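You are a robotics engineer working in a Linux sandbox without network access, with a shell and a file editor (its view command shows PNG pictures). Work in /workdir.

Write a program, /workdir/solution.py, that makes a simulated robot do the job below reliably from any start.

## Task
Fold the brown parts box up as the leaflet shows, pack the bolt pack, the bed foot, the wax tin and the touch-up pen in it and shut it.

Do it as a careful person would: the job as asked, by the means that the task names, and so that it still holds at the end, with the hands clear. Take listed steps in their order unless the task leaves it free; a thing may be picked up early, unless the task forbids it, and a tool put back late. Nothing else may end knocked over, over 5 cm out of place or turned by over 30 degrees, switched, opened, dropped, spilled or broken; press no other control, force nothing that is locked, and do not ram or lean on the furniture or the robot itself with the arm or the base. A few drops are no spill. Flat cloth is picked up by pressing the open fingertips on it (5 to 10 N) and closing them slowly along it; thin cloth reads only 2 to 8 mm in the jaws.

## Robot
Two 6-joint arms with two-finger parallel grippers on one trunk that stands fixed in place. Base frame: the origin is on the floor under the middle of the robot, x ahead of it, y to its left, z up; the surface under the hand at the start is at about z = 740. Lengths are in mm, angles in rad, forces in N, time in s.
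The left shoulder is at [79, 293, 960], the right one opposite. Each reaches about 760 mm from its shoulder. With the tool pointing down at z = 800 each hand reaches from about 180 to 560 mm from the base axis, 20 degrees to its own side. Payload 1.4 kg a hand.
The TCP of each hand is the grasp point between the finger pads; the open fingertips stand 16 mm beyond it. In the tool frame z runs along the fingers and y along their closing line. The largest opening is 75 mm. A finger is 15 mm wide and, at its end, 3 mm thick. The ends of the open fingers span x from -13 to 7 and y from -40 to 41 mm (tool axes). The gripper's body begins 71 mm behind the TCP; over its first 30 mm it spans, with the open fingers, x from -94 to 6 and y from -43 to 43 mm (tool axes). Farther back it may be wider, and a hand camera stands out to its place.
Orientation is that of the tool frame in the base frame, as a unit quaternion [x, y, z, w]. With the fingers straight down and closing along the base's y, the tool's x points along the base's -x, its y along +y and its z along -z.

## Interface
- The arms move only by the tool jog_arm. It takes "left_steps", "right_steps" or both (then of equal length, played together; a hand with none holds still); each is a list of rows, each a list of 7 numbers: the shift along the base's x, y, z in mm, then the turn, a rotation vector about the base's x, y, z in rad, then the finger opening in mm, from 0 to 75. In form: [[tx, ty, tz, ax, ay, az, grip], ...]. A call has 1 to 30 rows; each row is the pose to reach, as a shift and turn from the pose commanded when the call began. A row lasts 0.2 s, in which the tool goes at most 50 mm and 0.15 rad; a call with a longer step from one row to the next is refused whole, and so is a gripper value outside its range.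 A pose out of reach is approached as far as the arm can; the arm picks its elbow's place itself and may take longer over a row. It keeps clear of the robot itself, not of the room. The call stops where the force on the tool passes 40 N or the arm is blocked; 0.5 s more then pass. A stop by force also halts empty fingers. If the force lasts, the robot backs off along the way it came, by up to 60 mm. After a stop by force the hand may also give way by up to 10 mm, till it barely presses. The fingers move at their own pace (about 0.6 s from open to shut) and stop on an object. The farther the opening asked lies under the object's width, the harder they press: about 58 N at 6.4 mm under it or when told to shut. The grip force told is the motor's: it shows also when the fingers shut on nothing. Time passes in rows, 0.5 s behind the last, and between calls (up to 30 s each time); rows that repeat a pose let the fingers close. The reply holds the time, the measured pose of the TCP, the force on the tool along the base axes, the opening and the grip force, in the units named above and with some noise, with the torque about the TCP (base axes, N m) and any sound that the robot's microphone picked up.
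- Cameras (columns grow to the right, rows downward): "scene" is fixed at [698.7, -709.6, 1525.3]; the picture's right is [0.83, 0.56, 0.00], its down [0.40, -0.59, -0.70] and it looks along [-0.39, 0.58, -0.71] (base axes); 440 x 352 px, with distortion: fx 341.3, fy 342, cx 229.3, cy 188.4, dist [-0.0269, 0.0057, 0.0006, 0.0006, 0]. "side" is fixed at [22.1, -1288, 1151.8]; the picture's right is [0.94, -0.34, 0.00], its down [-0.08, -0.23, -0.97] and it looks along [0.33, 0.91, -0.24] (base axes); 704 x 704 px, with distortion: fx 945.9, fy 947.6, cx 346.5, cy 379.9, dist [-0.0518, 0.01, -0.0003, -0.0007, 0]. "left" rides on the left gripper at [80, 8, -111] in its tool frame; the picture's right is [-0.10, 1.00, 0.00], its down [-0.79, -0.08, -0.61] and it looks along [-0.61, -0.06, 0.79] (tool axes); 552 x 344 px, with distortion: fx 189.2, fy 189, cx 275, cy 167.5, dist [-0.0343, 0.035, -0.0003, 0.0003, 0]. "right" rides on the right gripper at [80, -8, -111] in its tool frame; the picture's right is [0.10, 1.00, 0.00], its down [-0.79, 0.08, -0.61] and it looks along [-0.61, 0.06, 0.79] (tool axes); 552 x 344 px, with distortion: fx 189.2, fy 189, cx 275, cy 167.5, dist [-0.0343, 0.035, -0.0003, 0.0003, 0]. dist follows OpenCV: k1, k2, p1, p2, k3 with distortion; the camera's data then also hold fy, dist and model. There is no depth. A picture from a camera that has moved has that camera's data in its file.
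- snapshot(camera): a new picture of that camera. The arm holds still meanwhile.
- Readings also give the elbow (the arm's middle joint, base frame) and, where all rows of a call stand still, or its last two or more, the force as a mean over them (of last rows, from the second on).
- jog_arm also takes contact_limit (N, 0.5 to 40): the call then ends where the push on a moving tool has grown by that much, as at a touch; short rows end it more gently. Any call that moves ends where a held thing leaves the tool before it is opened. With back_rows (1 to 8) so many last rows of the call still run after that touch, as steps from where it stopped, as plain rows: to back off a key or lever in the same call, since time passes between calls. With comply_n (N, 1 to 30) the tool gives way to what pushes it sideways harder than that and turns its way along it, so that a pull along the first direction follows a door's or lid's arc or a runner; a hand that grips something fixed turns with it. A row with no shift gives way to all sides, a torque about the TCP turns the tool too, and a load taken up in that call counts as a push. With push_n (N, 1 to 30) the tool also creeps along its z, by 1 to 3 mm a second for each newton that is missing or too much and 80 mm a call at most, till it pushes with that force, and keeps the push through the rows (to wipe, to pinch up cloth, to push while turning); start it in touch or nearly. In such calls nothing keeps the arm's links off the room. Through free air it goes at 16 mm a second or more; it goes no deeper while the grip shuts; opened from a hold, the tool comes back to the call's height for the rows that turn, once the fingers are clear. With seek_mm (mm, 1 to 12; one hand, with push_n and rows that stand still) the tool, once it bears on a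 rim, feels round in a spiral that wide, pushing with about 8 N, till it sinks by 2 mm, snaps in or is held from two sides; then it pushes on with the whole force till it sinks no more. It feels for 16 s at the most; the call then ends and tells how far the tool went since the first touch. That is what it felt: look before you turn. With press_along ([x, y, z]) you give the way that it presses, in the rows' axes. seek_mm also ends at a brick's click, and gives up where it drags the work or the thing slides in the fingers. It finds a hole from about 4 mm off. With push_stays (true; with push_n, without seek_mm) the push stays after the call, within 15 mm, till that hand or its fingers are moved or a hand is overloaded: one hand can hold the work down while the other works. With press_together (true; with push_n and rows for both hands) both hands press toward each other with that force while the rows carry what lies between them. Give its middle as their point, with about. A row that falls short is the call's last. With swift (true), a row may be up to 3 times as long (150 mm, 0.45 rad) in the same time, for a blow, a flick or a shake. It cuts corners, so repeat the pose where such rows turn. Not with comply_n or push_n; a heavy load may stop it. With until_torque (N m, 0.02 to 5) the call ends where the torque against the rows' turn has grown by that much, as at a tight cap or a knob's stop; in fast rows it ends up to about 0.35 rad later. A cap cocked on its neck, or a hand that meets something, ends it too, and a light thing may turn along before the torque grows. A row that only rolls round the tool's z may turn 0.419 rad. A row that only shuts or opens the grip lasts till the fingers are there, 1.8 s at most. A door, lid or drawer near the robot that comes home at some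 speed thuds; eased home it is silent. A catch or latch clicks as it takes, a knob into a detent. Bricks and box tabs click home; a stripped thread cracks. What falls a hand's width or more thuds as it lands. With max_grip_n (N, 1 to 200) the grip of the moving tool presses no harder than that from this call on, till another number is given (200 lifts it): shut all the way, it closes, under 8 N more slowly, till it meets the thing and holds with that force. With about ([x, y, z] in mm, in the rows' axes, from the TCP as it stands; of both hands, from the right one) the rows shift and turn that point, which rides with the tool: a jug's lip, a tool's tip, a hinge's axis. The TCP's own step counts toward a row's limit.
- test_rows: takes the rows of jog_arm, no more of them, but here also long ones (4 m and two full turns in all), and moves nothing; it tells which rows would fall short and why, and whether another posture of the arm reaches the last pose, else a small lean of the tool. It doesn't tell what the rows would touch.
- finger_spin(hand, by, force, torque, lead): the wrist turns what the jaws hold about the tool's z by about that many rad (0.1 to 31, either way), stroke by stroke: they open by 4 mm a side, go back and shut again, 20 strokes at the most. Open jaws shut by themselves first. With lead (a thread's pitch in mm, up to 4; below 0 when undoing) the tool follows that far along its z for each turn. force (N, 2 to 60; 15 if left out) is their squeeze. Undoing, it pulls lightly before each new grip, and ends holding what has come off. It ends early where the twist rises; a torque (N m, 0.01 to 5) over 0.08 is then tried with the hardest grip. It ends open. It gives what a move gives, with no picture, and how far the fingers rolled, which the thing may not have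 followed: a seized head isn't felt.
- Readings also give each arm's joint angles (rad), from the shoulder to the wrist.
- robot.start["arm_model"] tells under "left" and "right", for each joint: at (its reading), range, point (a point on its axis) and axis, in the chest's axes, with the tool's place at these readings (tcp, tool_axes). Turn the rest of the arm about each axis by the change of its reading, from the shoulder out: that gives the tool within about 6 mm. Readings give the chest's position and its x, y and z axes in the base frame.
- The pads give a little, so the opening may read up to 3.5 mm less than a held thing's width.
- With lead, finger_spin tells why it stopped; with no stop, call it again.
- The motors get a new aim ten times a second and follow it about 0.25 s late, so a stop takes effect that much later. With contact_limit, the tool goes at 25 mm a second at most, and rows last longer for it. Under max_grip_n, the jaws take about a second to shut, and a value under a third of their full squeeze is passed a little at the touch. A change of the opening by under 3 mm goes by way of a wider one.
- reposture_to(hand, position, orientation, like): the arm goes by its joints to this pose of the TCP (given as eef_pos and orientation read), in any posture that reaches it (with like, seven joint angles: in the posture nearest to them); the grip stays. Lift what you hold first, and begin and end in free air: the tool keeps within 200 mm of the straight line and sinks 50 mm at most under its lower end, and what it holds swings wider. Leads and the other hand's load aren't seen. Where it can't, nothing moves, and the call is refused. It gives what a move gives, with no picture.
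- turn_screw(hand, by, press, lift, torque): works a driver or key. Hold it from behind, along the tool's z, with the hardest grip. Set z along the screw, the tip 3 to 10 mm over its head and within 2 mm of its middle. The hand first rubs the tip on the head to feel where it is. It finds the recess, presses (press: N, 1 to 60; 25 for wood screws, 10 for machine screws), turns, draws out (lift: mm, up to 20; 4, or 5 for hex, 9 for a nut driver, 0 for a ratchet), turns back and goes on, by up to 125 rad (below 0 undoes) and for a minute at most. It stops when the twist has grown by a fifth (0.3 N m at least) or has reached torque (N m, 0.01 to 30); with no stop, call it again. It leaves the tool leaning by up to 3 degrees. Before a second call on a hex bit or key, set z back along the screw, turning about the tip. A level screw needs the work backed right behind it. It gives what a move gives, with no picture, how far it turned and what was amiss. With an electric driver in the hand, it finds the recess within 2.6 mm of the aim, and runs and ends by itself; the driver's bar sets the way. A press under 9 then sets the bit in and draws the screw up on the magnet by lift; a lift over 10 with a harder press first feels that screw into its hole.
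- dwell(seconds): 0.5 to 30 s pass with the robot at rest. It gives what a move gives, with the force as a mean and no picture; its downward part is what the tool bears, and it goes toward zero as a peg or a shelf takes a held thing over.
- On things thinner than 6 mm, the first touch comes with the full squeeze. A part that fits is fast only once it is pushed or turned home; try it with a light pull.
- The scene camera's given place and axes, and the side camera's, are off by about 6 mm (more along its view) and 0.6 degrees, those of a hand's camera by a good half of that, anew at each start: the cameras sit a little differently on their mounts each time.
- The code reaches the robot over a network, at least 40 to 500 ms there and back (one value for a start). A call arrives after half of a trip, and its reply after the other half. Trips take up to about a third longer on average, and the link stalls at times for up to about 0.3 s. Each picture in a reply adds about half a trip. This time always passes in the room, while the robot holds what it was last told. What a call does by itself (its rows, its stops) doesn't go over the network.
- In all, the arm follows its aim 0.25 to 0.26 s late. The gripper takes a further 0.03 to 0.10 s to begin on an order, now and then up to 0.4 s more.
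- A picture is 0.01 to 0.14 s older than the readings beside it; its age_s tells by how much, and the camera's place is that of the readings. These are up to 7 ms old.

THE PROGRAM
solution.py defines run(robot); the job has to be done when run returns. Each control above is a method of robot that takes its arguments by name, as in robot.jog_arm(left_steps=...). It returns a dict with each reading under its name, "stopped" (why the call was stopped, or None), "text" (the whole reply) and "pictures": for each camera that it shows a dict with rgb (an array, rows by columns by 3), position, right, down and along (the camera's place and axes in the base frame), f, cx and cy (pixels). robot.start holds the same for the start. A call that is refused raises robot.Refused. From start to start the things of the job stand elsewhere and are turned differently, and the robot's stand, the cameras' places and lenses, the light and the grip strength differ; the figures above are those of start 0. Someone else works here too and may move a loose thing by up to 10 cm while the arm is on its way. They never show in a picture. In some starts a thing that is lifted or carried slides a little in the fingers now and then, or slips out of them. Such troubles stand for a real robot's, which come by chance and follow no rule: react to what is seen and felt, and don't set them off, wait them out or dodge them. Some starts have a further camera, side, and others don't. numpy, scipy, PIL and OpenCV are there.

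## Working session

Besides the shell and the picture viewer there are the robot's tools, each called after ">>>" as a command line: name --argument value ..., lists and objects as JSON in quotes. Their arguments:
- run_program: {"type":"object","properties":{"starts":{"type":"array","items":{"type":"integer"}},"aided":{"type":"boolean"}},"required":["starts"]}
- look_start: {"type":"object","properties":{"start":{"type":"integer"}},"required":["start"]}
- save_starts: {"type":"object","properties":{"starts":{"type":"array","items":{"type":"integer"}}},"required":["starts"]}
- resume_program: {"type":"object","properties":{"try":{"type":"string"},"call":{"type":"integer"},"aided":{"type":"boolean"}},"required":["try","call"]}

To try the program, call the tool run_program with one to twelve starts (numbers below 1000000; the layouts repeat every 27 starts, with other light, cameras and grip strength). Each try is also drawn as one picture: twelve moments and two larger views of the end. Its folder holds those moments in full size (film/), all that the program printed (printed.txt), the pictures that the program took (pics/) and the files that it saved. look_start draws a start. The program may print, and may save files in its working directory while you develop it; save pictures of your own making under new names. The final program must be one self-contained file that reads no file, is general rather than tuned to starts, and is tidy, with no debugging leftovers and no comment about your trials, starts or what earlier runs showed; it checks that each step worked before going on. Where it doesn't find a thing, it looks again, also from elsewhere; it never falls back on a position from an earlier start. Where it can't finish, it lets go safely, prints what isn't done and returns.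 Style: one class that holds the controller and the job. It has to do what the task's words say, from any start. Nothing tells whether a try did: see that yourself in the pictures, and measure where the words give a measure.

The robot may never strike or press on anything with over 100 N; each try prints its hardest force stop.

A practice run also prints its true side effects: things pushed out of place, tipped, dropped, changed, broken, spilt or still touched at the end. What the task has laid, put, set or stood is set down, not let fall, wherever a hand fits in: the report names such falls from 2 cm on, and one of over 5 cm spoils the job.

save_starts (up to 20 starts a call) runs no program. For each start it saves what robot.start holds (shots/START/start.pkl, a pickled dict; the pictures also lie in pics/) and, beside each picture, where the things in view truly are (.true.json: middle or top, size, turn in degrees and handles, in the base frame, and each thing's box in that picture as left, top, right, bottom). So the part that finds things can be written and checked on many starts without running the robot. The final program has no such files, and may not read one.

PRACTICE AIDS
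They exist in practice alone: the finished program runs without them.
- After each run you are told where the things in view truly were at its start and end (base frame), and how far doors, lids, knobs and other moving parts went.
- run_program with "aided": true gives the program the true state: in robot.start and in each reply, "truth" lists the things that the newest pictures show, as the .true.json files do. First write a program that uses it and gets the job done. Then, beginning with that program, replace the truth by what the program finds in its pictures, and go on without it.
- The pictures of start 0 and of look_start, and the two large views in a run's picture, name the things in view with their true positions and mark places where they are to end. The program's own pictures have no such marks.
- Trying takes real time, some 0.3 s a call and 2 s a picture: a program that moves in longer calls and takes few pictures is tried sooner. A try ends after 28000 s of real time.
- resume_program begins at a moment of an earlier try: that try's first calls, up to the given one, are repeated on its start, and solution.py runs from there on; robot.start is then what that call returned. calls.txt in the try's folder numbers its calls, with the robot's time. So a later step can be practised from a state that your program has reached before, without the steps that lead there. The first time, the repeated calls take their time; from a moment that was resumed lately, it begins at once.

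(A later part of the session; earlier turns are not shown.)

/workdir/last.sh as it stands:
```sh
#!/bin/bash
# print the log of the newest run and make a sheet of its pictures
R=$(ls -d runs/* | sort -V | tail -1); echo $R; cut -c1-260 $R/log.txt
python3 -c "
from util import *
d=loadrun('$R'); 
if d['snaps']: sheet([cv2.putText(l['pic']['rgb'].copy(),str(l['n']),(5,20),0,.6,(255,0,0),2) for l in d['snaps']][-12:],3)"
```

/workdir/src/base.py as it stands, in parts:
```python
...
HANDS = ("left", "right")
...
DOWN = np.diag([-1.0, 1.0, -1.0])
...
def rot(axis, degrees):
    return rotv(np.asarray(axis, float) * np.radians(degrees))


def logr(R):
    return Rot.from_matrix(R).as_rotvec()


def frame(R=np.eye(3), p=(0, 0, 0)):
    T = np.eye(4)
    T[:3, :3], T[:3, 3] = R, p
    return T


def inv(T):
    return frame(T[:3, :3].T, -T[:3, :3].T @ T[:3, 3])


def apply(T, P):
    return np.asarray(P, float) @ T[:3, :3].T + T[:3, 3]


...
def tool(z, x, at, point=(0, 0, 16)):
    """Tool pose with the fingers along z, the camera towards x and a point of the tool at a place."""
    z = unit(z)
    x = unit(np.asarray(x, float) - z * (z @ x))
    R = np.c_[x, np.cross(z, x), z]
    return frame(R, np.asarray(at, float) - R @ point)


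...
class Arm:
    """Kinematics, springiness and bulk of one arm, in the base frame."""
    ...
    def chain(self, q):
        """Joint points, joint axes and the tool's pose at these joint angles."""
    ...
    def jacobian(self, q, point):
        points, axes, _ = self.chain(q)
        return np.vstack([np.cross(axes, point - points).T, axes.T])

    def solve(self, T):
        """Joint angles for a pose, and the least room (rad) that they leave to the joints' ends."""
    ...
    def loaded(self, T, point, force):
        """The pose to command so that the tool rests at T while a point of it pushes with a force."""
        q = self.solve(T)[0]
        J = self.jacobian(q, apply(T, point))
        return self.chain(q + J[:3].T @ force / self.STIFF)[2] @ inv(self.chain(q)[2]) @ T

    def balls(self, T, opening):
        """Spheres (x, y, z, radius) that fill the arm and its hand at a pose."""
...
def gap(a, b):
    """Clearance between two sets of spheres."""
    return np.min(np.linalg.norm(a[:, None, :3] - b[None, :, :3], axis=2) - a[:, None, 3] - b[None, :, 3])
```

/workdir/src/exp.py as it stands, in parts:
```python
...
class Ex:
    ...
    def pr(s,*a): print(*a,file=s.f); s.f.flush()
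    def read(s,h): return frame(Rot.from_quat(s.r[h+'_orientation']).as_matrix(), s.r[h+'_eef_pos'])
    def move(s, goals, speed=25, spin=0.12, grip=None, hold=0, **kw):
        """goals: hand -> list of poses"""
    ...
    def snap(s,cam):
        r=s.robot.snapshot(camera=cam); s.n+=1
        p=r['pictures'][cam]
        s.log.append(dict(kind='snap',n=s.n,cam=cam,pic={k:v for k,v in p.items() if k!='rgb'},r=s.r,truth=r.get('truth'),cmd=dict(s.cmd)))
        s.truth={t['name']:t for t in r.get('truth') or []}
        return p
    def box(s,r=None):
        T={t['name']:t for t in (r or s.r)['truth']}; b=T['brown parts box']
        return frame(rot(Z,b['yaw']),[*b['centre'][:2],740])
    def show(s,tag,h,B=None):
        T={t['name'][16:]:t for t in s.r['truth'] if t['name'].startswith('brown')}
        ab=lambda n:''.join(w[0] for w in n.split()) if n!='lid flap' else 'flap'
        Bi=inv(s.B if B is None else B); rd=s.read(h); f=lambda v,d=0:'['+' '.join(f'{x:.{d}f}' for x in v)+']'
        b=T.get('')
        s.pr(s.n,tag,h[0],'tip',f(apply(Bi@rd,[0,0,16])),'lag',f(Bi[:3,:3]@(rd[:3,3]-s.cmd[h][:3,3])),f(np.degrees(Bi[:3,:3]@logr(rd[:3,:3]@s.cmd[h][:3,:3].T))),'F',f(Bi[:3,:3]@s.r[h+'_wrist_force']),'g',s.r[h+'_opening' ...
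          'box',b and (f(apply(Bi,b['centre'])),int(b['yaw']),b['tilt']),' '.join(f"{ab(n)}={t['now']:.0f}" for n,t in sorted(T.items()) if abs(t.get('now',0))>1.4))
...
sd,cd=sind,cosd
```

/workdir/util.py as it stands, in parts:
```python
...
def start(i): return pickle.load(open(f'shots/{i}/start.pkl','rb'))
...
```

View /workdir/v/a.png

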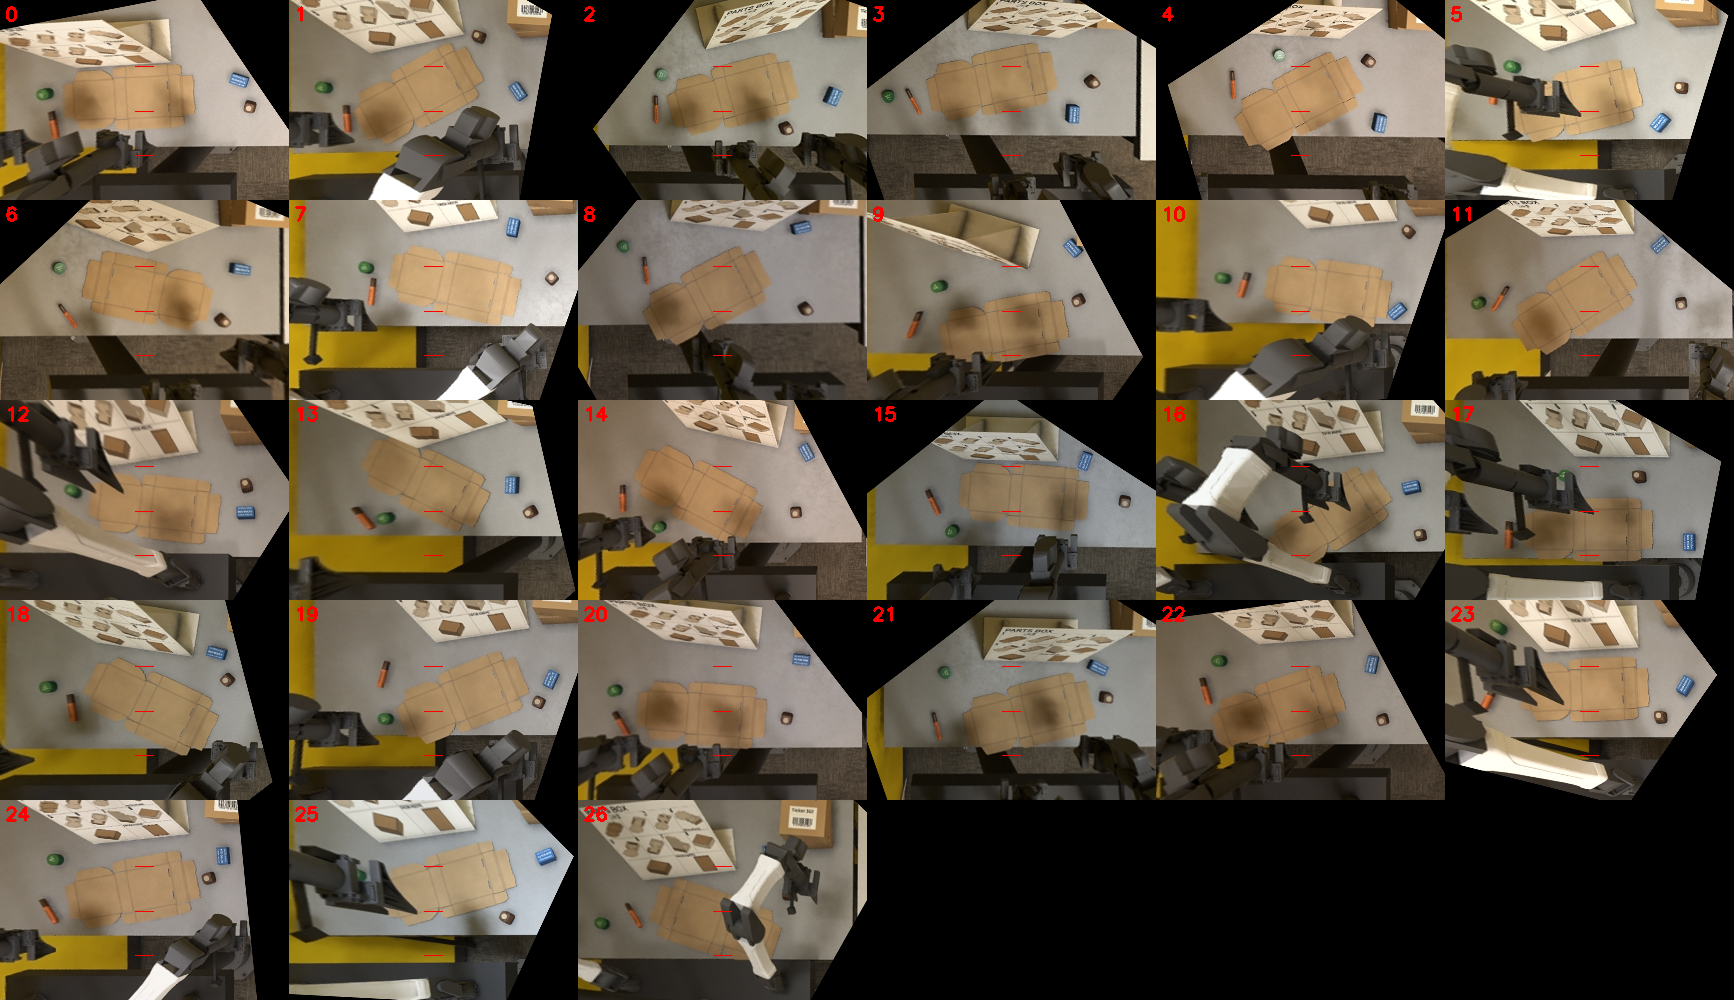

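```bash
cd /workdir
cat >> src/exp.py <<'EOF'
def TT(e): return {t['name'][16:]:t for t in e.r['truth'] if t['name'].startswith('brown')}
def angs(e,names=None):
    ab=lambda n:''.join(w[0] for w in n.split()) if n!='lid flap' else 'flap'
    return ' '.join(f"{ab(n)}={t['now']:.0f}" for n,t in sorted(TT(e).items()) if abs(t.get('now',0))>1.4)
def lagF(e,h,pt):
    A=e.arm[h]; q=np.array(e.r[h+'_joint angles'])[Arm.USED]
    J=A.jacobian(q,apply(e.read(h),pt))[:3]; C=J@(J/Arm.STIFF).T
    return np.linalg.solve(C,J@(A.solve(e.cmd[h])[0]-q))
def st(e,tag,h,pt=(0,0,16)):
    f=lambda v,d=0:','.join(f'{x:.{d}f}' for x in v); b=TT(e).get('')
    e.pr(f' {e.n} {tag} p{f(apply(inv(e.B)@e.read(h),pt))} F{f(e.B[:3,:3].T@lagF(e,h,pt),1)} B{b and f(apply(inv(e.B),b["centre"]))} {angs(e)}')
def drag(e,h,goal,local,f=8,n=4):
    A=e.arm[h]; B=e.box(); up=frame(p=[0,0,50])
    e.move({h:[up@B@local,frame(p=[0,0,8])@B@local]},grip={h:70}); e.move({h:[B@local,A.loaded(B@local,[0,0,16],-f*Z)]},speed=6)
    aim=goal
    for i in range(n):
        e.move({h:A.loaded(aim@local,[0,0,16],-f*Z)},speed=10,spin=.05); B=e.box(); d=goal@inv(B)
        e.pr('drag',B[:2,3],TT(e)['']['yaw'])
        if np.linalg.norm(B[:2,3]-goal[:2,3])<4: break
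        aim=frame(d[:3,:3]@aim[:3,:3],aim[:3,3]+goal[:3,3]-B[:3,3])
    T=e.read(h); e.move({h:[T,up@T]},speed=10); e.B=e.box(); e.pr('dragged',e.B[:2,3],TT(e)['']['yaw'])
EOF
cat > e7.py <<'EOF'
def main(e):
    h='left'; A=e.arm
    drag(e,'right',frame(p=[445,-100,740]),tool(-Z,[-1,0,0],[0,-20,3]))
    B=e.B
    H=lambda z:B@tool([0,.55,-1],[-.2,-1,0],[0,-40,z])
    e.move({'right':[H(60),H(10)]},grip={'right':0}); e.move({'right':[H(0),A['right'].loaded(H(3),[0,0,16],-20*Z)]},speed=6); e.show('hold','right')
    def P(lean,a,r,off=0,y=20):
        T=B@frame(rot(X,-15))@tool([sd(lean),0,-cd(lean)],Y,[0,0,0]); T[:3,3]+=B[:3,:3]@[-91.5-r*cd(a)-off*sd(a),y,1.5+r*sd(a)-off*cd(a)]
        return T
    e.move({h:[P(55,30,90),P(55,0,70,20)]},grip={h:0}); e.move({h:P(55,0,38,20)},speed=8); st(e,'under',h); e.snap(h)
    def go(*aa):
        for a in aa: e.move({h:P(55,a,38,4)},speed=6); st(e,f'a{a}',h)
    go(-10,0,10,20,0,-20,20,40,60,40,20,0,40,70,90,70,50,30,60,90,110,130); e.snap(h); e.snap('side'); go(150,110,90,70,40)
    e.r=e.robot.dwell(seconds=10); st(e,'dwell',h); e.snap(h)
EOF
cat src/base.py src/exp.py e7.py > solution.py
```

```text
(no output)
```

>>> run_program --starts '[7]' --aided true

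```text
start 7: the program ran to its end; ended at 30 s after 14 calls; force stops 0; side effects: parts box is still touched; picture: runs/017_start7/film.png
truly, at the start (base frame, mm): brown parts box middle [510.0, -180.0, 741.0], turned -12.0 degrees; bolt pack middle [777.0, -364.0, 751.0], turned 168.0 degrees; brown parts box inside top [511.0, -179.0, 743.0], turned -12.0 degrees; bed foot middle [554.0, -534.0, 751.0], turned -45.0 degrees; wax tin middle [598.0, 286.0, 750.0], turned 89.0 degrees; touch-up pen middle [492.0, 261.0, 749.0], turned 84.0 degrees; brown parts box left lid wing middle [458.0, 80.0, 741.0], turned to 0.0 degrees (shut 90.0, open 0.0); brown parts box left back ear middle [422.0, -36.0, 741.0], turned to 0.0 degrees (shut 90.0, open 0.0); brown parts box lid middle [562.0, 53.0, 741.0], turned to 0.0 degrees (shut 90.0, open 0.0); brown parts box left side middle [396.0, -155.0, 741.0], turned to 0.0 degrees (shut 90.0, open 0.0); brown parts box back wall middle [537.0, -61.0, 741.0], turned to -0.0 degrees (shut 90.0, open 0.0); brown parts box lid flap middle [586.0, 163.0, 741.0], turned to 0.0 degrees (shut 90.0, open 0.0); brown parts box left front ear middle [369.0, -275.0, 741.0], turned to -0.0 degrees (shut 90.0, open 0.0); brown parts box inner wall middle [471.0, -356.0, 741.0], turned to 0.0 degrees (shut 90.0, open 0.0); brown parts box wall top middle [478.0, -328.0, 741.0], turned to -0.0 degrees (shut 90.0, open 0.0); brown parts box right lid wing middle [667.0, 33.0, 741.0], turned to 0.0 degrees (shut 90.0, open 0.0)
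truly, at the end (base frame, mm): brown parts box middle [445.0, -99.0, 741.0], turned -9.0 degrees; bolt pack middle [777.0, -364.0, 751.0], turned 168.0 degrees; brown parts box inside top [446.0, -98.0, 743.0], turned -9.0 degrees; bed foot middle [554.0, -534.0, 751.0], turned -45.0 degrees; wax tin middle [598.0, 286.0, 750.0], turned 89.0 degrees; touch-up pen middle [491.0, 279.0, 749.0], turned 81.0 degrees; brown parts box front wall middle [426.0, -220.0, 742.0], turned to 0.1 degrees (shut 90.0, open 0.0); brown parts box left side middle [330.0, -81.0, 742.0], turned to 0.2 degrees (shut 90.0, open 0.0); brown parts box wall top middle [422.0, -248.0, 742.0], turned to 0.0 degrees (shut 90.0, open 0.0); brown parts box left back ear middle [349.0, 39.0, 742.0], turned to 0.2 degrees (shut 90.0, open 0.0); brown parts box right side middle [561.0, -118.0, 742.0], turned to 0.2 degrees (shut 90.0, open 0.0); brown parts box inner wall middle [417.0, -277.0, 742.0], turned to 0.0 degrees (shut 90.0, open 0.0); brown parts box left front ear middle [311.0, -202.0, 742.0], turned to 0.0 degrees (shut 90.0, open 0.0); brown parts box right front ear middle [542.0, -239.0, 742.0], turned to 0.0 degrees (shut 90.0, open 0.0); brown parts box back wall middle [465.0, 22.0, 741.0], turned to 0.0 degrees (shut 90.0, open 0.0); brown parts box right back ear middle [580.0, 3.0, 742.0], turned to 0.2 degrees (shut 90.0, open 0.0)
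truly, parts that move: brown parts box left lid wing turns from 90 (shut) to 0 (open) degrees: 0 at the start, 0 to 0 on the way, 0 at the end; brown parts box left back ear turns from 90 (shut) to 0 (open) degrees: 0 at the start, 0 to 0.2 on the way, 0.2 at the end; brown parts box lid turns from 90 (shut) to 0 (open) degrees: 0 at the start, 0 to 0 on the way, 0 at the end; brown parts box left side turns from 90 (shut) to 0 (open) degrees: 0 at the start, 0 to 0.2 on the way, 0.2 at the end; brown parts box back wall turns from 90 (shut) to 0 (open) degrees: -0 at the start, -0 to -0 on the way, 0 at the end; brown parts box lid flap turns from 90 (shut) to 0 (open) degrees: 0 at the start, 0 to 0 on the way, 0 at the end; brown parts box left front ear turns from 90 (shut) to 0 (open) degrees: -0 at the start, -0 to -0 on the way, 0 at the end; brown parts box inner wall turns from 90 (shut) to 0 (open) degrees: 0 at the start, 0 to 0 on the way, 0 at the end
```

```bash
cd /workdir && ./last.sh
```

```text
runs/017_start7
drag [ 482. -132.] -11.0
drag [ 455. -105.] -9.0
drag [445. -99.] -9.0
dragged [445. -99.] -9.0
8 hold r tip [-1 -43 -0] lag [45 37 45] [9 -9 0] F [1 0 19] g 0.1 40 box ('[0 0 1]', -9, 0) 
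  !! 9 ["left OOR: row 16 (row 16: the arm would meet the robot's body; short by 11.0 mm and 0.087 rad)"]
  !! 10 ["left OOR: row 1 (row 1: the arm would meet the robot's body; short by 7.0 mm and 0.017 rad)"]
 10 under p-168,26,55 F-0.3,0.0,0.2 B0,0,1 
  !! 12 ["left OOR: row 1 (row 1: the arm would meet the robot's body; short by 6.0 mm and 0.0 rad)"]
 12 a-10 p-168,26,55 F-0.4,0.1,0.2 B0,0,1 
  !! 13 ["left OOR: row 1 (row 1: the arm would meet the robot's body; short by 6.0 mm and 0.0 rad)"]
 13 a0 p-168,26,55 F-0.4,0.1,0.2 B0,0,1 
  !! 14 ["left OOR: row 1 (row 1: the arm would meet the robot's body; short by 6.0 mm and 0.017 rad)"]
 File "solution.py", line 249, in main
    go(-10,0,10,20,0,-20,20,40,60,40,20,0,40,70,90,70,50,30,60,90,110,130); e.snap(h); e.snap('side'); go(150,110,90,70,40)
    ~~^^^^^^^^^^^^^^^^^^^^^^^^^^^^^^^^^^^^^^^^^^^^^^^^^^^^^^^^^^^^^^^^^^^^
  File "solution.py", line 248, in go
    for a in aa: e.move({h:P(55,a,38,4)},speed=6); st(e,f'a{a}',h)
                 ~~~~~~^^^^^^^^^^^^^^^^^^^^^^^^^^
  File "solution.py", line 187, in move
    assert s.bad<s.maxbad
           ^^^^^^^^^^^^^^
AssertionError
```

```bash
cd /workdir && cat > e8.py <<'EOF'
def main(e):
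    A=e.arm; rng=np.random.default_rng(0); out=[]
    e.move({'right':frame(DOWN,[350,-500,950]),'left':frame(DOWN,[350,170,900])},grip={'left':0,'right':0})
    def rnd(h,lo,hi,L=85):
        while True:
            l=rng.uniform(0,L);a=rng.uniform(0,360)
            T=tool([sd(l)*cd(a),sd(l)*sd(a),-cd(l)],rng.normal(size=3),rng.uniform(lo,hi))
            if A[h].solve(T)[1]>.1 and abs(A[h].solve(T)[0][5])<1.9: return T
    row=lambda h,T:[[*map(float,T[:3,3]-e.cmd[h][:3,3]),*map(float,logr(T[:3,:3]@e.cmd[h][:3,:3].T)),0]]
    t=time.time()
    for i in range(700):
        T=rnd('left',[120,-150,700],[420,300,900])
        r=e.robot.test_rows(left_steps=row('left',T)); out.append((dict(e.cmd),{'left':T},r['text']))
    e.pr(time.time()-t)
    e.move({'right':frame(DOWN,[350,-250,900]),'left':frame(DOWN,[350,250,900])})
    for i in range(700):
        while True:
            G={'left':rnd('left',[330,-60,740],[550,120,850],60),'right':rnd('right',[330,-120,740],[550,60,850],60)}
            if -30<gap(*[A[h].balls(G[h],0) for h in HANDS])<50: break
        r=e.robot.test_rows(**{h+'_steps':row(h,G[h]) for h in HANDS}); out.append((dict(e.cmd),G,r['text']))
    e.pr(time.time()-t,{k:v for k,v in r.items()}, e.r['time_s'], e.robot.dwell(seconds=.5)['time_s'])
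    pickle.dump(out,open('probe.pkl','wb'))
EOF
cat src/base.py src/exp.py e8.py > solution.py
```

```text
(no output)
```

>>> run_program --starts '[7]' --aided true

```text
start 7: the program ran to its end; ended at 258 s after 1403 calls; force stops 0; side effects: none; picture: runs/018_start7/film.png
truly, at the start (base frame, mm): brown parts box middle [510.0, -180.0, 741.0], turned -12.0 degrees; bolt pack middle [777.0, -364.0, 751.0], turned 168.0 degrees; brown parts box inside top [511.0, -179.0, 743.0], turned -12.0 degrees; bed foot middle [554.0, -534.0, 751.0], turned -45.0 degrees; wax tin middle [598.0, 286.0, 750.0], turned 89.0 degrees; touch-up pen middle [492.0, 261.0, 749.0], turned 84.0 degrees; brown parts box left lid wing middle [458.0, 80.0, 741.0], turned to 0.0 degrees (shut 90.0, open 0.0); brown parts box left back ear middle [422.0, -36.0, 741.0], turned to 0.0 degrees (shut 90.0, open 0.0); brown parts box lid middle [562.0, 53.0, 741.0], turned to 0.0 degrees (shut 90.0, open 0.0); brown parts box left side middle [396.0, -155.0, 741.0], turned to 0.0 degrees (shut 90.0, open 0.0); brown parts box back wall middle [537.0, -61.0, 741.0], turned to -0.0 degrees (shut 90.0, open 0.0); brown parts box lid flap middle [586.0, 163.0, 741.0], turned to 0.0 degrees (shut 90.0, open 0.0); brown parts box left front ear middle [369.0, -275.0, 741.0], turned to -0.0 degrees (shut 90.0, open 0.0); brown parts box inner wall middle [471.0, -356.0, 741.0], turned to 0.0 degrees (shut 90.0, open 0.0); brown parts box wall top middle [478.0, -328.0, 741.0], turned to -0.0 degrees (shut 90.0, open 0.0); brown parts box right lid wing middle [667.0, 33.0, 741.0], turned to 0.0 degrees (shut 90.0, open 0.0)
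truly, at the end (base frame, mm): brown parts box middle [510.0, -180.0, 741.0], turned -12.0 degrees; bolt pack middle [777.0, -364.0, 751.0], turned 168.0 degrees; brown parts box inside top [511.0, -179.0, 743.0], turned -12.0 degrees; bed foot middle [554.0, -534.0, 751.0], turned -45.0 degrees; wax tin middle [598.0, 286.0, 750.0], turned 89.0 degrees; touch-up pen middle [492.0, 261.0, 749.0], turned 84.0 degrees; brown parts box left front ear middle [369.0, -275.0, 741.0], turned to -0.0 degrees (shut 90.0, open 0.0); brown parts box left side middle [396.0, -155.0, 741.0], turned to 0.0 degrees (shut 90.0, open 0.0); brown parts box front wall middle [484.0, -300.0, 741.0], turned to -0.0 degrees (shut 90.0, open 0.0); brown parts box wall top middle [478.0, -328.0, 741.0], turned to -0.0 degrees (shut 90.0, open 0.0); brown parts box inner wall middle [471.0, -356.0, 741.0], turned to 0.0 degrees (shut 90.0, open 0.0); brown parts box left lid wing middle [458.0, 80.0, 741.0], turned to 0.0 degrees (shut 90.0, open 0.0); brown parts box left back ear middle [422.0, -36.0, 741.0], turned to 0.0 degrees (shut 90.0, open 0.0); brown parts box lid flap middle [586.0, 163.0, 741.0], turned to 0.0 degrees (shut 90.0, open 0.0); brown parts box right front ear middle [598.0, -325.0, 741.0], turned to -0.0 degrees (shut 90.0, open 0.0); brown parts box back wall middle [537.0, -61.0, 741.0], turned to -0.0 degrees (shut 90.0, open 0.0)
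truly, parts that move: brown parts box left lid wing turns from 90 (shut) to 0 (open) degrees: 0 at the start, 0 to 0 on the way, 0 at the end; brown parts box left back ear turns from 90 (shut) to 0 (open) degrees: 0 at the start, 0 to 0 on the way, 0 at the end; brown parts box lid turns from 90 (shut) to 0 (open) degrees: 0 at the start, 0 to 0 on the way, 0 at the end; brown parts box left side turns from 90 (shut) to 0 (open) degrees: 0 at the start, 0 to 0 on the way, 0 at the end; brown parts box back wall turns from 90 (shut) to 0 (open) degrees: -0 at the start, -0 to -0 on the way, -0 at the end; brown parts box lid flap turns from 90 (shut) to 0 (open) degrees: 0 at the start, 0 to 0 on the way, 0 at the end; brown parts box left front ear turns from 90 (shut) to 0 (open) degrees: -0 at the start, -0 to -0 on the way, -0 at the end; brown parts box inner wall turns from 90 (shut) to 0 (open) degrees: 0 at the start, 0 to 0 on the way, 0 at the end
```

```bash
cd /workdir && ./last.sh; python3 -c "
import pickle,glob,re,collections
o=pickle.load(open(glob.glob('runs/018*')[0]+'/probe.pkl','rb'))
c=collections.Counter(re.sub(r'-?[\d.]+','#',t) for _,_,t in o)
for t,n in c.most_common(14): print(n,t[:330])"
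```

```text
runs/018_start7
117.030770778656
275.3698887825012 {'stopped': None, 'text': 'every row is in reach', 'every row is in reach': '', 'truth': [{'name': 'brown parts box', 'centre': [510.0, -180.0, 741.0], 'size': [183.0, 193.0, 3.0], 'yaw': -12.0, 'tilt': 0, 'foot_top_z': [740.0, 743.0]}, {'nam
978 every row is in reach
141 left hand would fall short: row # (row #: the arm would meet the other arm; short by # mm and # rad; another posture of the arm reaches the last pose)
right hand would fall short: row # (row #: the arm would meet the other arm; short by # mm and # rad; another posture of the arm reaches the last pose)
114 left hand would fall short: row # (row #: the arm would meet the robot's body; short by # mm and # rad; no clear posture reaches the last pose from here)
103 left hand would fall short: row # (row #: the arm would meet the robot's body; short by # mm and # rad; no clear posture reaches the last pose from here; it does with the tool turned by [#, #, #] rad about the base axes)
23 left hand would fall short: row # (row #: the arm would meet the other arm; short by # mm and # rad; another posture of the arm reaches the last pose)
21 right hand would fall short: row # (row #: the arm would meet the other arm; short by # mm and # rad; another posture of the arm reaches the last pose)
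11 left hand would fall short: row # (row #: joint # at its end (# is at the shoulder); short by # mm and # rad; no clear posture reaches the last pose from here)
3 left hand would fall short: row # (row #: joint # at its end (# is at the shoulder); short by # mm and # rad; another posture of the arm reaches the last pose)
1 left hand would fall short: row # (row #: joint #, # at its end (# is at the shoulder); short by # mm and # rad; no clear posture reaches the last pose from here)
1 left hand would fall short: row # (row #: joint # at its end (# is at the shoulder); short by # mm and # rad; no clear posture reaches the last pose from here; it does with the tool turned by [#, #, #] rad about the base axes)
1 left hand would fall short: row # (row #: the arm would meet the robot's body; short by # mm and # rad; another posture of the arm reaches the last pose)
1 left hand would fall short: row # (row #: the arm would meet the other arm; short by # mm and # rad; another posture of the arm reaches the last pose)
right hand would fall short: row # (row #: the arm would meet the other arm; short by # mm and # rad; no clear posture reaches the last pose from here; it does with the tool turne
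1 left hand would fall short: row # (row #: the arm would meet the other arm; short by # mm and # rad; no clear posture reaches the last pose from here; it does with the tool turned by [#, #, #] rad about the base axes)
right hand would fall short: row # (row #: the arm would meet the other arm; short by # mm and # rad; another po
1 left hand would fall short: row # (row #: the arm would meet the other arm; short by # mm and # rad; another posture of the arm reaches the last pose)
right hand would fall short: row # (row #: joint # at its end (# is at the shoulder); short by # mm and # rad; another posture of the arm reaches the last pose)
```

```bash
cd /workdir && cat > t2.py <<'EOF'
from util import *
from scipy.optimize import minimize
o=pickle.load(open(glob.glob('runs/018*')[0]+'/probe.pkl','rb'))
st=start(7); A={h:Arm(st['arm_model'][h],np.array([0,0,960.])) for h in HANDS}
g=np.array([gap(*[A[h].balls(G[h],0) for h in HANDS]) for _,G,t in o[700:]]); bad=np.array(['other arm' in t for _,_,t in o[700:]])
for lo in range(-30,50,5): m=(g>=lo)&(g<lo+5); print(lo,m.sum(),bad[m].sum(),end=' | ')
print()
Bs=np.array([A['left'].balls(G['left'],0) for _,G,t in o[:700]]); bad=np.array(['body' in t for _,_,t in o[:700]])
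def d(p):
    q=np.stack([Bs[...,0]-p[0],Bs[...,2]-p[1]],-1); return (np.linalg.norm(np.maximum(q,0),axis=-1)+np.minimum(q.max(-1),0)-Bs[...,3]).min(1)
best=sorted((((d((x,z))<0)!=bad).sum(),x,z) for x in range(80,220,4) for z in range(740,1000,4))[:5]; print(best)
dd=d(best[0][1:])
for i in np.where((dd<0)!=bad)[0]:
    b=Bs[i]; k=np.argmin(b[:54,0]-b[:54,3]); print(bad[i],dd[i].round(),k,b[k].round(),end=';')
EOF
python3 t2.py
```

```text
-30 76 50 | -25 76 47 | -20 56 19 | -15 56 27 | -10 57 9 | -5 48 11 | 0 30 2 | 5 44 6 | 10 40 6 | 15 37 4 | 20 34 1 | 25 38 3 | 30 31 3 | 35 34 0 | 40 25 0 | 45 18 0 | 
[(np.int64(44), 156, 864), (np.int64(44), 156, 868), (np.int64(45), 152, 868), (np.int64(45), 156, 860), (np.int64(46), 152, 872)]
True 5.0 53 [ -50.  363. 1019.   42.];False -146.0 53 [ -10.  166. 1049.   42.];False -136.0 53 [ -89.  227. 1021.   42.];False -3.0 52 [ 138.  253. 1038.   42.];False -19.0 46 [-40. 145. 970.  31.];False -3.0 52 [ 143.  292. 1044.   42.];False -12.0 52 [ 104.  239. 1050.   42.];False -43.0 47 [ 22.  94. 910.  18.];False -83.0 52 [  67.  198. 1027.   42.];True 31.0 52 [  93.  323. 1064.   42.];False -14.0 52 [  64.  235. 1055.   42.];False -1.0 53 [  68.  288. 1118.   42.];False -85.0 52 [  93.  195. 1015.   42.];False -10.0 52 [ 133.  232. 1029.   42.];False -16.0 52 [ 109.  246. 1051.   42.];False -9.0 52 [  98.  217. 1038.   42.];True 58.0 53 [  40.  291. 1113.   42.];False -104.0 46 [-11.  60. 874.  31.];True 12.0 53 [  72.  302. 1118.   42.];False -168.0 46 [  21. -127.  776.   31.];False -4.0 46 [ 50.  11. 984.  31.];True 21.0 53 [  67.  302. 1118.   42.];False -108.0 52 [  72.  203. 1032.   42.];True 50.0 53 [ -22.  352. 1066.   42.];True 20.0 46 [ -12.  238. 1024.   31.];True 33.0 53 [ -52.  273. 1042.   42.];False -69.0 52 [  72.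  214. 1042.   42.];True 5.0 52 [ 113.  233. 1043.   42.];False -79.0 52 [  74.  230. 1052.   42.];False -1.0 52 [ 128.  205. 1001.   42.];False -4.0 52 [  87.  228. 1049.   42.];False -37.0 52 [ 135.  221. 1017.   42.];False -13.0 52 [ 169.  259. 1003.   42.];True 27.0 46 [-14. 184. 997.  31.];True 28.0 46 [ -38.   78. 1000.   31.];True 11.0 46 [ -18.  114. 1005.   31.];False -1.0 52 [  90.  209. 1034.   42.];False -10.0 52 [ 124.  243. 1043.   42.];True 4.0 53 [  -5.  260. 1086.   42.];False -130.0 46 [ 10.  60. 800.  31.];True 3.0 53 [ -19.  264. 1077.   42.];False -3.0 52 [ 104.  233. 1047.   42.];False -36.0 52 [150. 221. 995.  42.];False -36.0 52 [  66.  229. 1052.   42.];
```

```bash
cd /workdir && cat > t3.py <<'EOF'
exec(open('t2.py').read().split("g=np.array")[0])
S=[(G['left'],'body' in t) for _,G,t in o[:700] if G['left'][0,2]>-.3 and np.linalg.norm(A['left'].chain(A['left'].solve(G['left'])[0])[0][3,:2]-[60,300])>130 and 'joint' not in t]
bad=np.array([b for _,b in S]);Bs=np.array([A['left'].balls(T,0) for T,_ in S]);print(len(S),bad.sum())
def d(p,Bs):
    q=np.stack([Bs[...,0]-p[0],Bs[...,2]-p[1]],-1); return (np.linalg.norm(np.maximum(q,0),axis=-1)+np.minimum(q.max(-1),0)-Bs[...,3])
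best=sorted((((d((x,z),Bs).min(1)<m)!=bad).sum(),x,z,m) for x in range(100,180,4) for z in range(780,900,4) for m in (0,15,30))[:5]; print(best)
dd=d(best[0][1:],Bs)-best[0][3]
for i in np.where((dd.min(1)<0)!=bad)[0]: print(int(bad[i]),dd[i].min().round(),dd[i].argmin(),end='; ')
EOF
python3 t3.py
```

```text
563 180
[(np.int64(18), 156, 864, 0), (np.int64(19), 152, 868, 0), (np.int64(19), 156, 860, 0), (np.int64(19), 156, 868, 0), (np.int64(20), 144, 852, 15)]
0 -3.0 51; 0 -3.0 51; 0 -12.0 51; 1 31.0 36; 0 -14.0 51; 0 -1.0 1; 0 -16.0 51; 0 -9.0 51; 1 58.0 0; 1 12.0 0; 0 -4.0 51; 0 -4.0 44; 1 27.0 17; 1 28.0 18; 1 11.0 17; 0 -1.0 45; 0 -10.0 51; 0 -3.0 51; 
```

```bash
cd /workdir
sed -i 's/P(55,/P(33,/g; s/frame(p=\[445,-100,740\])/frame(rot(Z,-9),[448,-140,740])/; s/y=20):/y=-10):/; s/\[0,-40,z\]/[40,-40,z]/' e7.py && cat src/base.py src/exp.py e7.py > solution.py
```

```text
(no output)
```

>>> run_program --starts '[7]' --aided true

```text
start 7: the program ran to its end; ended at 76 s after 43 calls; force stops 0; side effects: parts box is still touched; picture: runs/019_start7/film.png
truly, at the start (base frame, mm): brown parts box middle [510.0, -180.0, 741.0], turned -12.0 degrees; bolt pack middle [777.0, -364.0, 751.0], turned 168.0 degrees; brown parts box inside top [511.0, -179.0, 743.0], turned -12.0 degrees; bed foot middle [554.0, -534.0, 751.0], turned -45.0 degrees; wax tin middle [598.0, 286.0, 750.0], turned 89.0 degrees; touch-up pen middle [492.0, 261.0, 749.0], turned 84.0 degrees; brown parts box left lid wing middle [458.0, 80.0, 741.0], turned to 0.0 degrees (shut 90.0, open 0.0); brown parts box left back ear middle [422.0, -36.0, 741.0], turned to 0.0 degrees (shut 90.0, open 0.0); brown parts box lid middle [562.0, 53.0,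 741.0], turned to 0.0 degrees (shut 90.0, open 0.0); brown parts box left side middle [396.0, -155.0, 741.0], turned to 0.0 degrees (shut 90.0, open 0.0); brown parts box back wall middle [537.0, -61.0, 741.0], turned to -0.0 degrees (shut 90.0, open 0.0); brown parts box lid flap middle [586.0, 163.0, 741.0], turned to 0.0 degrees (shut 90.0, open 0.0); brown parts box left front ear middle [369.0, -275.0, 741.0], turned to -0.0 degrees (shut 90.0, open 0.0); brown parts box inner wall middle [471.0, -356.0, 741.0], turned to 0.0 degrees (shut 90.0, open 0.0); brown parts box wall top middle [478.0, -328.0, 741.0], turned to -0.0 degrees (shut 90.0, open 0.0); brown parts box right lid wing middle [667.0, 33.0, 741.0], turned to 0.0 degrees (shut 90.0, open 0.0)
truly, at the end (base frame, mm): brown parts box middle [473.0, -139.0, 741.0], turned -19.0 degrees; bolt pack middle [777.0, -364.0, 751.0], turned 168.0 degrees; brown parts box inside top [474.0, -138.0, 743.0], turned -19.0 degrees; bed foot middle [554.0, -534.0, 751.0], turned -45.0 degrees; wax tin middle [598.0, 286.0, 750.0], turned 89.0 degrees; touch-up pen middle [492.0, 261.0, 749.0], turned 84.0 degrees; brown parts box left side middle [362.0, -101.0, 741.0], turned to 0.0 degrees (shut 90.0, open 0.0); brown parts box front wall middle [433.0, -255.0, 742.0], turned to 0.1 degrees (shut 90.0, open 0.0); brown parts box right side middle [584.0, -178.0, 742.0], turned to 0.2 degrees (shut 90.0, open 0.0); brown parts box right front ear middle [543.0, -293.0, 742.0], turned to 0.1 degrees (shut 90.0, open 0.0); brown parts box wall top middle [423.0, -282.0, 742.0], turned to 0.0 degrees (shut 90.0, open 0.0); brown parts box left front ear middle [322.0, -217.0, 742.0], turned to 0.0 degrees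 (shut 90.0, open 0.0); brown parts box inner wall middle [414.0, -309.0, 742.0], turned to 0.0 degrees (shut 90.0, open 0.0); brown parts box left back ear middle [402.0, 14.0, 742.0], turned to 0.1 degrees (shut 90.0, open 0.0); brown parts box back wall middle [513.0, -24.0, 741.0], turned to 0.0 degrees (shut 90.0, open 0.0); brown parts box right back ear middle [623.0, -63.0, 742.0], turned to 0.1 degrees (shut 90.0, open 0.0)
truly, parts that move: brown parts box left lid wing turns from 90 (shut) to 0 (open) degrees: 0 at the start, 0 to 0.1 on the way, 0.1 at the end; brown parts box left back ear turns from 90 (shut) to 0 (open) degrees: 0 at the start, 0 to 0.1 on the way, 0.1 at the end; brown parts box lid turns from 90 (shut) to 0 (open) degrees: 0 at the start, 0 to 0 on the way, 0 at the end; brown parts box left side turns from 90 (shut) to 0 (open) degrees: 0 at the start, 0 to 13.4 on the way, 0 at the end; brown parts box back wall turns from 90 (shut) to 0 (open) degrees: -0 at the start, -0 to -0 on the way, 0 at the end; brown parts box lid flap turns from 90 (shut) to 0 (open) degrees: 0 at the start, 0 to 0 on the way, 0 at the end; brown parts box left front ear turns from 90 (shut) to 0 (open) degrees: -0 at the start, -0 to -0 on the way, 0 at the end; brown parts box inner wall turns from 90 (shut) to 0 (open) degrees: 0 at the start, 0 to 0 on the way, 0 at the end
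```

```bash
cd /workdir && ./last.sh
```

```text
runs/019_start7
drag [ 489. -160.] -14.0
drag [ 462. -145.] -16.0
drag [ 455. -140.] -16.0
drag [ 450. -136.] -14.0
dragged [ 450. -136.] -14.0
9 hold r tip [38 -43 -0] lag [46 36 50] [9 -9 0] F [-5 -1 20] g 0.0 40 box ('[-0 -0 1]', -14, 0) 
 11 under p-138,-10,-20 F3.0,-0.4,-2.2 B-0,-0,1 
 13 a-10 p-138,-10,-19 F0.6,0.9,2.0 B-0,-0,1 
 14 a0 p-139,-10,-15 F-0.4,1.2,3.6 B-0,-0,1 ls=4
 15 a10 p-140,-9,-9 F-0.2,1.0,3.4 B-0,-0,1 ls=6
 16 a20 p-141,-8,-6 F-0.4,1.3,4.6 B-0,-0,1 ls=6
 17 a0 p-141,-8,-9 F2.5,-0.2,-0.7 B-0,-0,1 ls=3
 18 a-20 p-139,-10,-18 F4.1,-0.7,-2.9 B-0,-0,1 
 19 a20 p-141,-8,-4 F0.3,1.0,3.3 B-0,-0,1 ls=6
 20 a40 p-142,-7,3 F1.0,1.1,4.1 B-0,-0,1 ls=8
 21 a60 p-141,-6,6 F2.1,1.3,4.9 B-0,-0,1 ls=11
 22 a40 p-142,-6,4 F1.4,0.7,3.4 B-0,-0,1 ls=9
 23 a20 p-143,-7,1 F2.4,-0.2,0.1 B-0,-0,1 ls=6
 24 a0 p-142,-7,-7 F3.7,-0.9,-2.5 B-0,-0,1 
 25 a40 p-142,-7,2 F0.8,1.0,4.2 B-0,-0,1 ls=8
 26 a70 p-139,-2,7 F3.1,0.6,4.0 B2,1,1 ls=12
 27 a90 p-136,3,8 F5.6,-0.6,1.9 B4,3,1 ls=13
 28 a70 p-137,3,7 F2.4,-0.1,4.4 B5,3,1 ls=11
 29 a50 p-138,2,5 F0.8,-0.1,4.2 B5,3,1 ls=10
 30 a30 p-139,1,2 F1.0,-0.6,1.9 B5,3,1 ls=8
 31 a60 p-138,3,5 F1.4,0.0,4.6 B5,3,1 ls=9
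 32 a90 p-136,4,7 F5.6,-0.5,2.1 B5,3,1 ls=11
 33 a110 p-132,6,4 F7.6,-1.1,0.5 B10,4,1 ls=8
 34 a130 p-122,8,-1 F8.2,-1.6,-0.7 B20,3,1 ls=2
 37 a150 p-118,8,-3 F11.4,-2.5,-5.3 B23,3,1 
 38 a110 p-119,7,3 F3.8,-0.6,3.8 B23,3,1 ls=5
 39 a90 p-120,5,12 F1.8,-0.6,4.1 B23,3,1 ls=10
 40 a70 p-108,-8,35 F-0.5,-0.1,0.5 B23,3,1 
 41 a40 p-123,-10,23 F0.2,-0.2,-0.3 B23,3,1 
 41 dwell p-123,-9,23 F0.2,-0.2,-0.3 B23,3,1 
```

```bash
cd /workdir && cat > e7b.py <<'EOF'
def main(e):
    h='left'; A=e.arm
    drag(e,'right',frame(rot(Z,-12),[440,-160,740]),tool(-Z,[-1,0,0],[0,50,3]))
    B=e.B
    H=lambda z:B@tool([0,.55,-1],[-.2,-1,0],[10,-30,z])
    e.move({'right':[H(60),H(10)]},grip={'right':0}); e.move({'right':[H(0),A['right'].loaded(H(3),[0,0,16],-30*Z)]},speed=6); e.show('hold','right')
    def P(lean,a,r,off=0,y=-10):
        T=B@frame(rot(X,-15))@tool([sd(lean),0,-cd(lean)],Y,[0,0,0]); T[:3,3]+=B[:3,:3]@[-91.5-r*cd(a)-off*sd(a),y,1.5+r*sd(a)-off*cd(a)]
        return T
    e.move({h:[P(33,30,90),P(33,0,70,16)]},grip={h:0}); e.move({h:P(33,0,42,16)},speed=8); st(e,'under',h); e.snap(h)
    pt=(0,4,2)
    def go(*ff):
        for f in ff:
            a=TT(e)['left side']['now']; T=P(33,a,51.5,1.5)@frame(p=np.array([0,0,16])-pt)
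            e.move({h:A[h].loaded(T,pt,B[:3,:3]@(f*np.array([sd(a),0,cd(a)])+(1+.45*max(f,0))*max(0,1-a/60)*np.array([cd(a),0,-sd(a)])))},speed=6); st(e,f'f{f}',h,pt)
    go(2,4,6,7,0,-2,6,8,8,9,9,3,0,-2,-2,6,9,10,10,10,10); e.snap(h); e.snap('side'); go(3,0,-2,-2,-2)
    e.r=e.robot.dwell(seconds=10); st(e,'dwell',h); e.snap(h)
EOF
cat src/base.py src/exp.py e7b.py > solution.py
```

```text
(no output)
```

>>> run_program --starts '[7]' --aided true

```text
start 7: the program ran to its end; ended at 85 s after 41 calls; force stops 0; side effects: parts box is still touched; parts box left side is still touched; picture: runs/020_start7/film.png
truly, at the start (base frame, mm): brown parts box middle [510.0, -180.0, 741.0], turned -12.0 degrees; bolt pack middle [777.0, -364.0, 751.0], turned 168.0 degrees; brown parts box inside top [511.0, -179.0, 743.0], turned -12.0 degrees; bed foot middle [554.0, -534.0, 751.0], turned -45.0 degrees; wax tin middle [598.0, 286.0, 750.0], turned 89.0 degrees; touch-up pen middle [492.0, 261.0, 749.0], turned 84.0 degrees; brown parts box left lid wing middle [458.0, 80.0, 741.0], turned to 0.0 degrees (shut 90.0, open 0.0); brown parts box left back ear middle [422.0, -36.0, 741.0], turned to 0.0 degrees (shut 90.0, open 0.0); brown parts box lid middle [562.0, 53.0, 741.0], turned to 0.0 degrees (shut 90.0, open 0.0); brown parts box left side middle [396.0, -155.0, 741.0], turned to 0.0 degrees (shut 90.0, open 0.0); brown parts box back wall middle [537.0, -61.0, 741.0], turned to -0.0 degrees (shut 90.0, open 0.0); brown parts box lid flap middle [586.0, 163.0, 741.0], turned to 0.0 degrees (shut 90.0, open 0.0); brown parts box left front ear middle [369.0, -275.0, 741.0], turned to -0.0 degrees (shut 90.0, open 0.0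); brown parts box inner wall middle [471.0, -356.0, 741.0], turned to 0.0 degrees (shut 90.0, open 0.0); brown parts box wall top middle [478.0, -328.0, 741.0], turned to -0.0 degrees (shut 90.0, open 0.0); brown parts box right lid wing middle [667.0, 33.0, 741.0], turned to 0.0 degrees (shut 90.0, open 0.0)
truly, at the end (base frame, mm): brown parts box middle [439.0, -158.0, 741.0], turned -15.0 degrees; bolt pack middle [777.0, -364.0, 751.0], turned 168.0 degrees; brown parts box inside top [440.0, -157.0, 743.0], turned -15.0 degrees; bed foot middle [554.0, -534.0, 751.0], turned -45.0 degrees; wax tin middle [598.0, 286.0, 750.0], turned 89.0 degrees; touch-up pen middle [492.0, 261.0, 749.0], turned 84.0 degrees; brown parts box left side middle [326.0, -128.0, 741.0], turned to -0.0 degrees (shut 90.0, open 0.0); brown parts box front wall middle [408.0, -277.0, 742.0], turned to 0.1 degrees (shut 90.0, open 0.0); brown parts box right side middle [553.0, -188.0, 742.0], turned to 0.1 degrees (shut 90.0, open 0.0); brown parts box wall top middle [401.0, -304.0, 742.0], turned to -0.0 degrees (shut 90.0, open 0.0); brown parts box left front ear middle [295.0, -247.0, 741.0], turned to -0.0 degrees (shut 90.0, open 0.0); brown parts box left back ear middle [357.0, -11.0, 742.0], turned to 0.2 degrees (shut 90.0, open 0.0); brown parts box right front ear middle [521.0, -306.0, 742.0], turned to 0.0 degrees (shut 90.0, open 0.0); brown parts box inner wall middle [394.0, -332.0, 742.0], turned to -0.0 degrees (shut 90.0, open 0.0); brown parts box back wall middle [470.0, -40.0, 741.0], turned to 0.0 degrees (shut 90.0, open 0.0); brown parts box right back ear middle [583.0, -70.0, 742.0], turned to 0.1 degrees (shut 90.0, open 0.0)
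truly, parts that move: brown parts box left lid wing turns from 90 (shut) to 0 (open) degrees: 0 at the start, 0 to 0 on the way, 0 at the end; brown parts box left back ear turns from 90 (shut) to 0 (open) degrees: 0 at the start, 0 to 0.2 on the way, 0.2 at the end; brown parts box lid turns from 90 (shut) to 0 (open) degrees: 0 at the start, 0 to 0 on the way, -0 at the end; brown parts box left side turns from 90 (shut) to 0 (open) degrees: 0 at the start, 0 to 91.5 on the way, -0 at the end; brown parts box back wall turns from 90 (shut) to 0 (open) degrees: -0 at the start, -0 to -0 on the way, 0 at the end; brown parts box lid flap turns from 90 (shut) to 0 (open) degrees: 0 at the start, 0 to 0 on the way, 0 at the end; brown parts box left front ear turns from 90 (shut) to 0 (open) degrees: -0 at the start, -0 to -0 on the way, -0 at the end; brown parts box inner wall turns from 90 (shut) to 0 (open) degrees: 0 at the start, 0 to 0 on the way, -0 at the end
```

```bash
cd /workdir && ./last.sh
```

```text
runs/020_start7
drag [ 485. -169.] -13.0
drag [ 447. -159.] -15.0
drag [ 439. -158.] -15.0
dragged [ 439. -158.] -15.0
8 hold r tip [3 -35 -6] lag [62 53 53] [13 -11 0] F [-1 -0 27] g 0.1 40 box ('[0 0 1]', -15, 0) 
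  !! 9 ["left OOR: row 16 (row 16: the arm would meet the robot's body; short by 10.0 mm and 0.07 rad)"]
 10 under p-139,-9,-17 F1.3,-0.1,-0.5 B0,0,1 
 12 f2 p-143,-6,-2 F1.5,-0.4,2.4 B0,0,1 
 13 f4 p-142,-6,-0 F2.4,-0.5,4.1 B0,0,1 ls=2
 14 f6 p-141,-6,5 F4.5,-1.2,3.8 B0,0,1 ls=8
 15 f7 p-140,-5,10 F4.8,-1.2,5.1 B0,0,1 ls=12
 16 f0 p-144,-6,4 F-0.2,0.2,2.0 B0,0,1 ls=4
 17 f-2 p-146,-4,-5 F0.0,0.0,0.2 B0,0,1 
 18 f6 p-141,-4,3 F4.0,-1.1,4.9 B0,0,1 ls=5
 19 f8 p-139,-4,9 F5.5,-1.6,5.6 B0,0,1 ls=11
 20 f8 p-138,-4,12 F5.1,-1.3,6.1 B0,0,1 ls=15
 21 f9 p-137,-4,15 F5.4,-1.3,7.2 B0,0,1 ls=18
 22 f9 p-136,-4,21 F6.1,-1.4,5.9 B0,0,1 ls=25
 23 f3 p-138,-5,17 F1.5,-0.3,3.6 B0,0,1 ls=23
 24 f0 p-142,-6,14 F0.2,-0.0,1.3 B0,0,1 ls=15
 25 f-2 p-147,-6,4 F0.2,0.2,-0.2 B0,0,1 ls=10
 26 f-2 p-147,-6,1 F0.3,0.0,-0.6 B0,0,1 ls=10
 27 f6 p-139,-5,12 F4.1,-1.2,4.1 B0,0,1 ls=16
 28 f9 p-133,-4,24 F6.3,-1.8,4.8 B0,0,1 ls=30
 29 f10 p-112,-4,45 F3.1,-1.3,5.5 B0,0,1 ls=65
 30 f10 p-97,-7,56 F4.5,0.2,5.5 B0,0,1 ls=92
 31 f10 p-48,-8,86 F0.7,0.2,0.2 B0,0,1 ls=53
 32 f10 p-68,-19,98 F-1.9,0.8,2.0 B0,0,1 ls=53
 35 f3 p-104,-15,61 F-0.8,0.0,0.2 B0,0,1 ls=53
 36 f0 p-119,-11,46 F-0.3,-0.0,-0.7 B0,0,1 ls=45
 37 f-2 p-128,-10,37 F-1.4,0.1,-1.4 B0,0,1 ls=26
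 38 f-2 p-133,-10,27 F-1.5,-0.1,-2.3 B0,0,1 ls=10
 39 f-2 p-134,-11,21 F0.7,-1.0,-5.2 B0,0,1 
 39 dwell p-129,-14,8 F0.9,-1.1,-5.3 B0,0,1 
```

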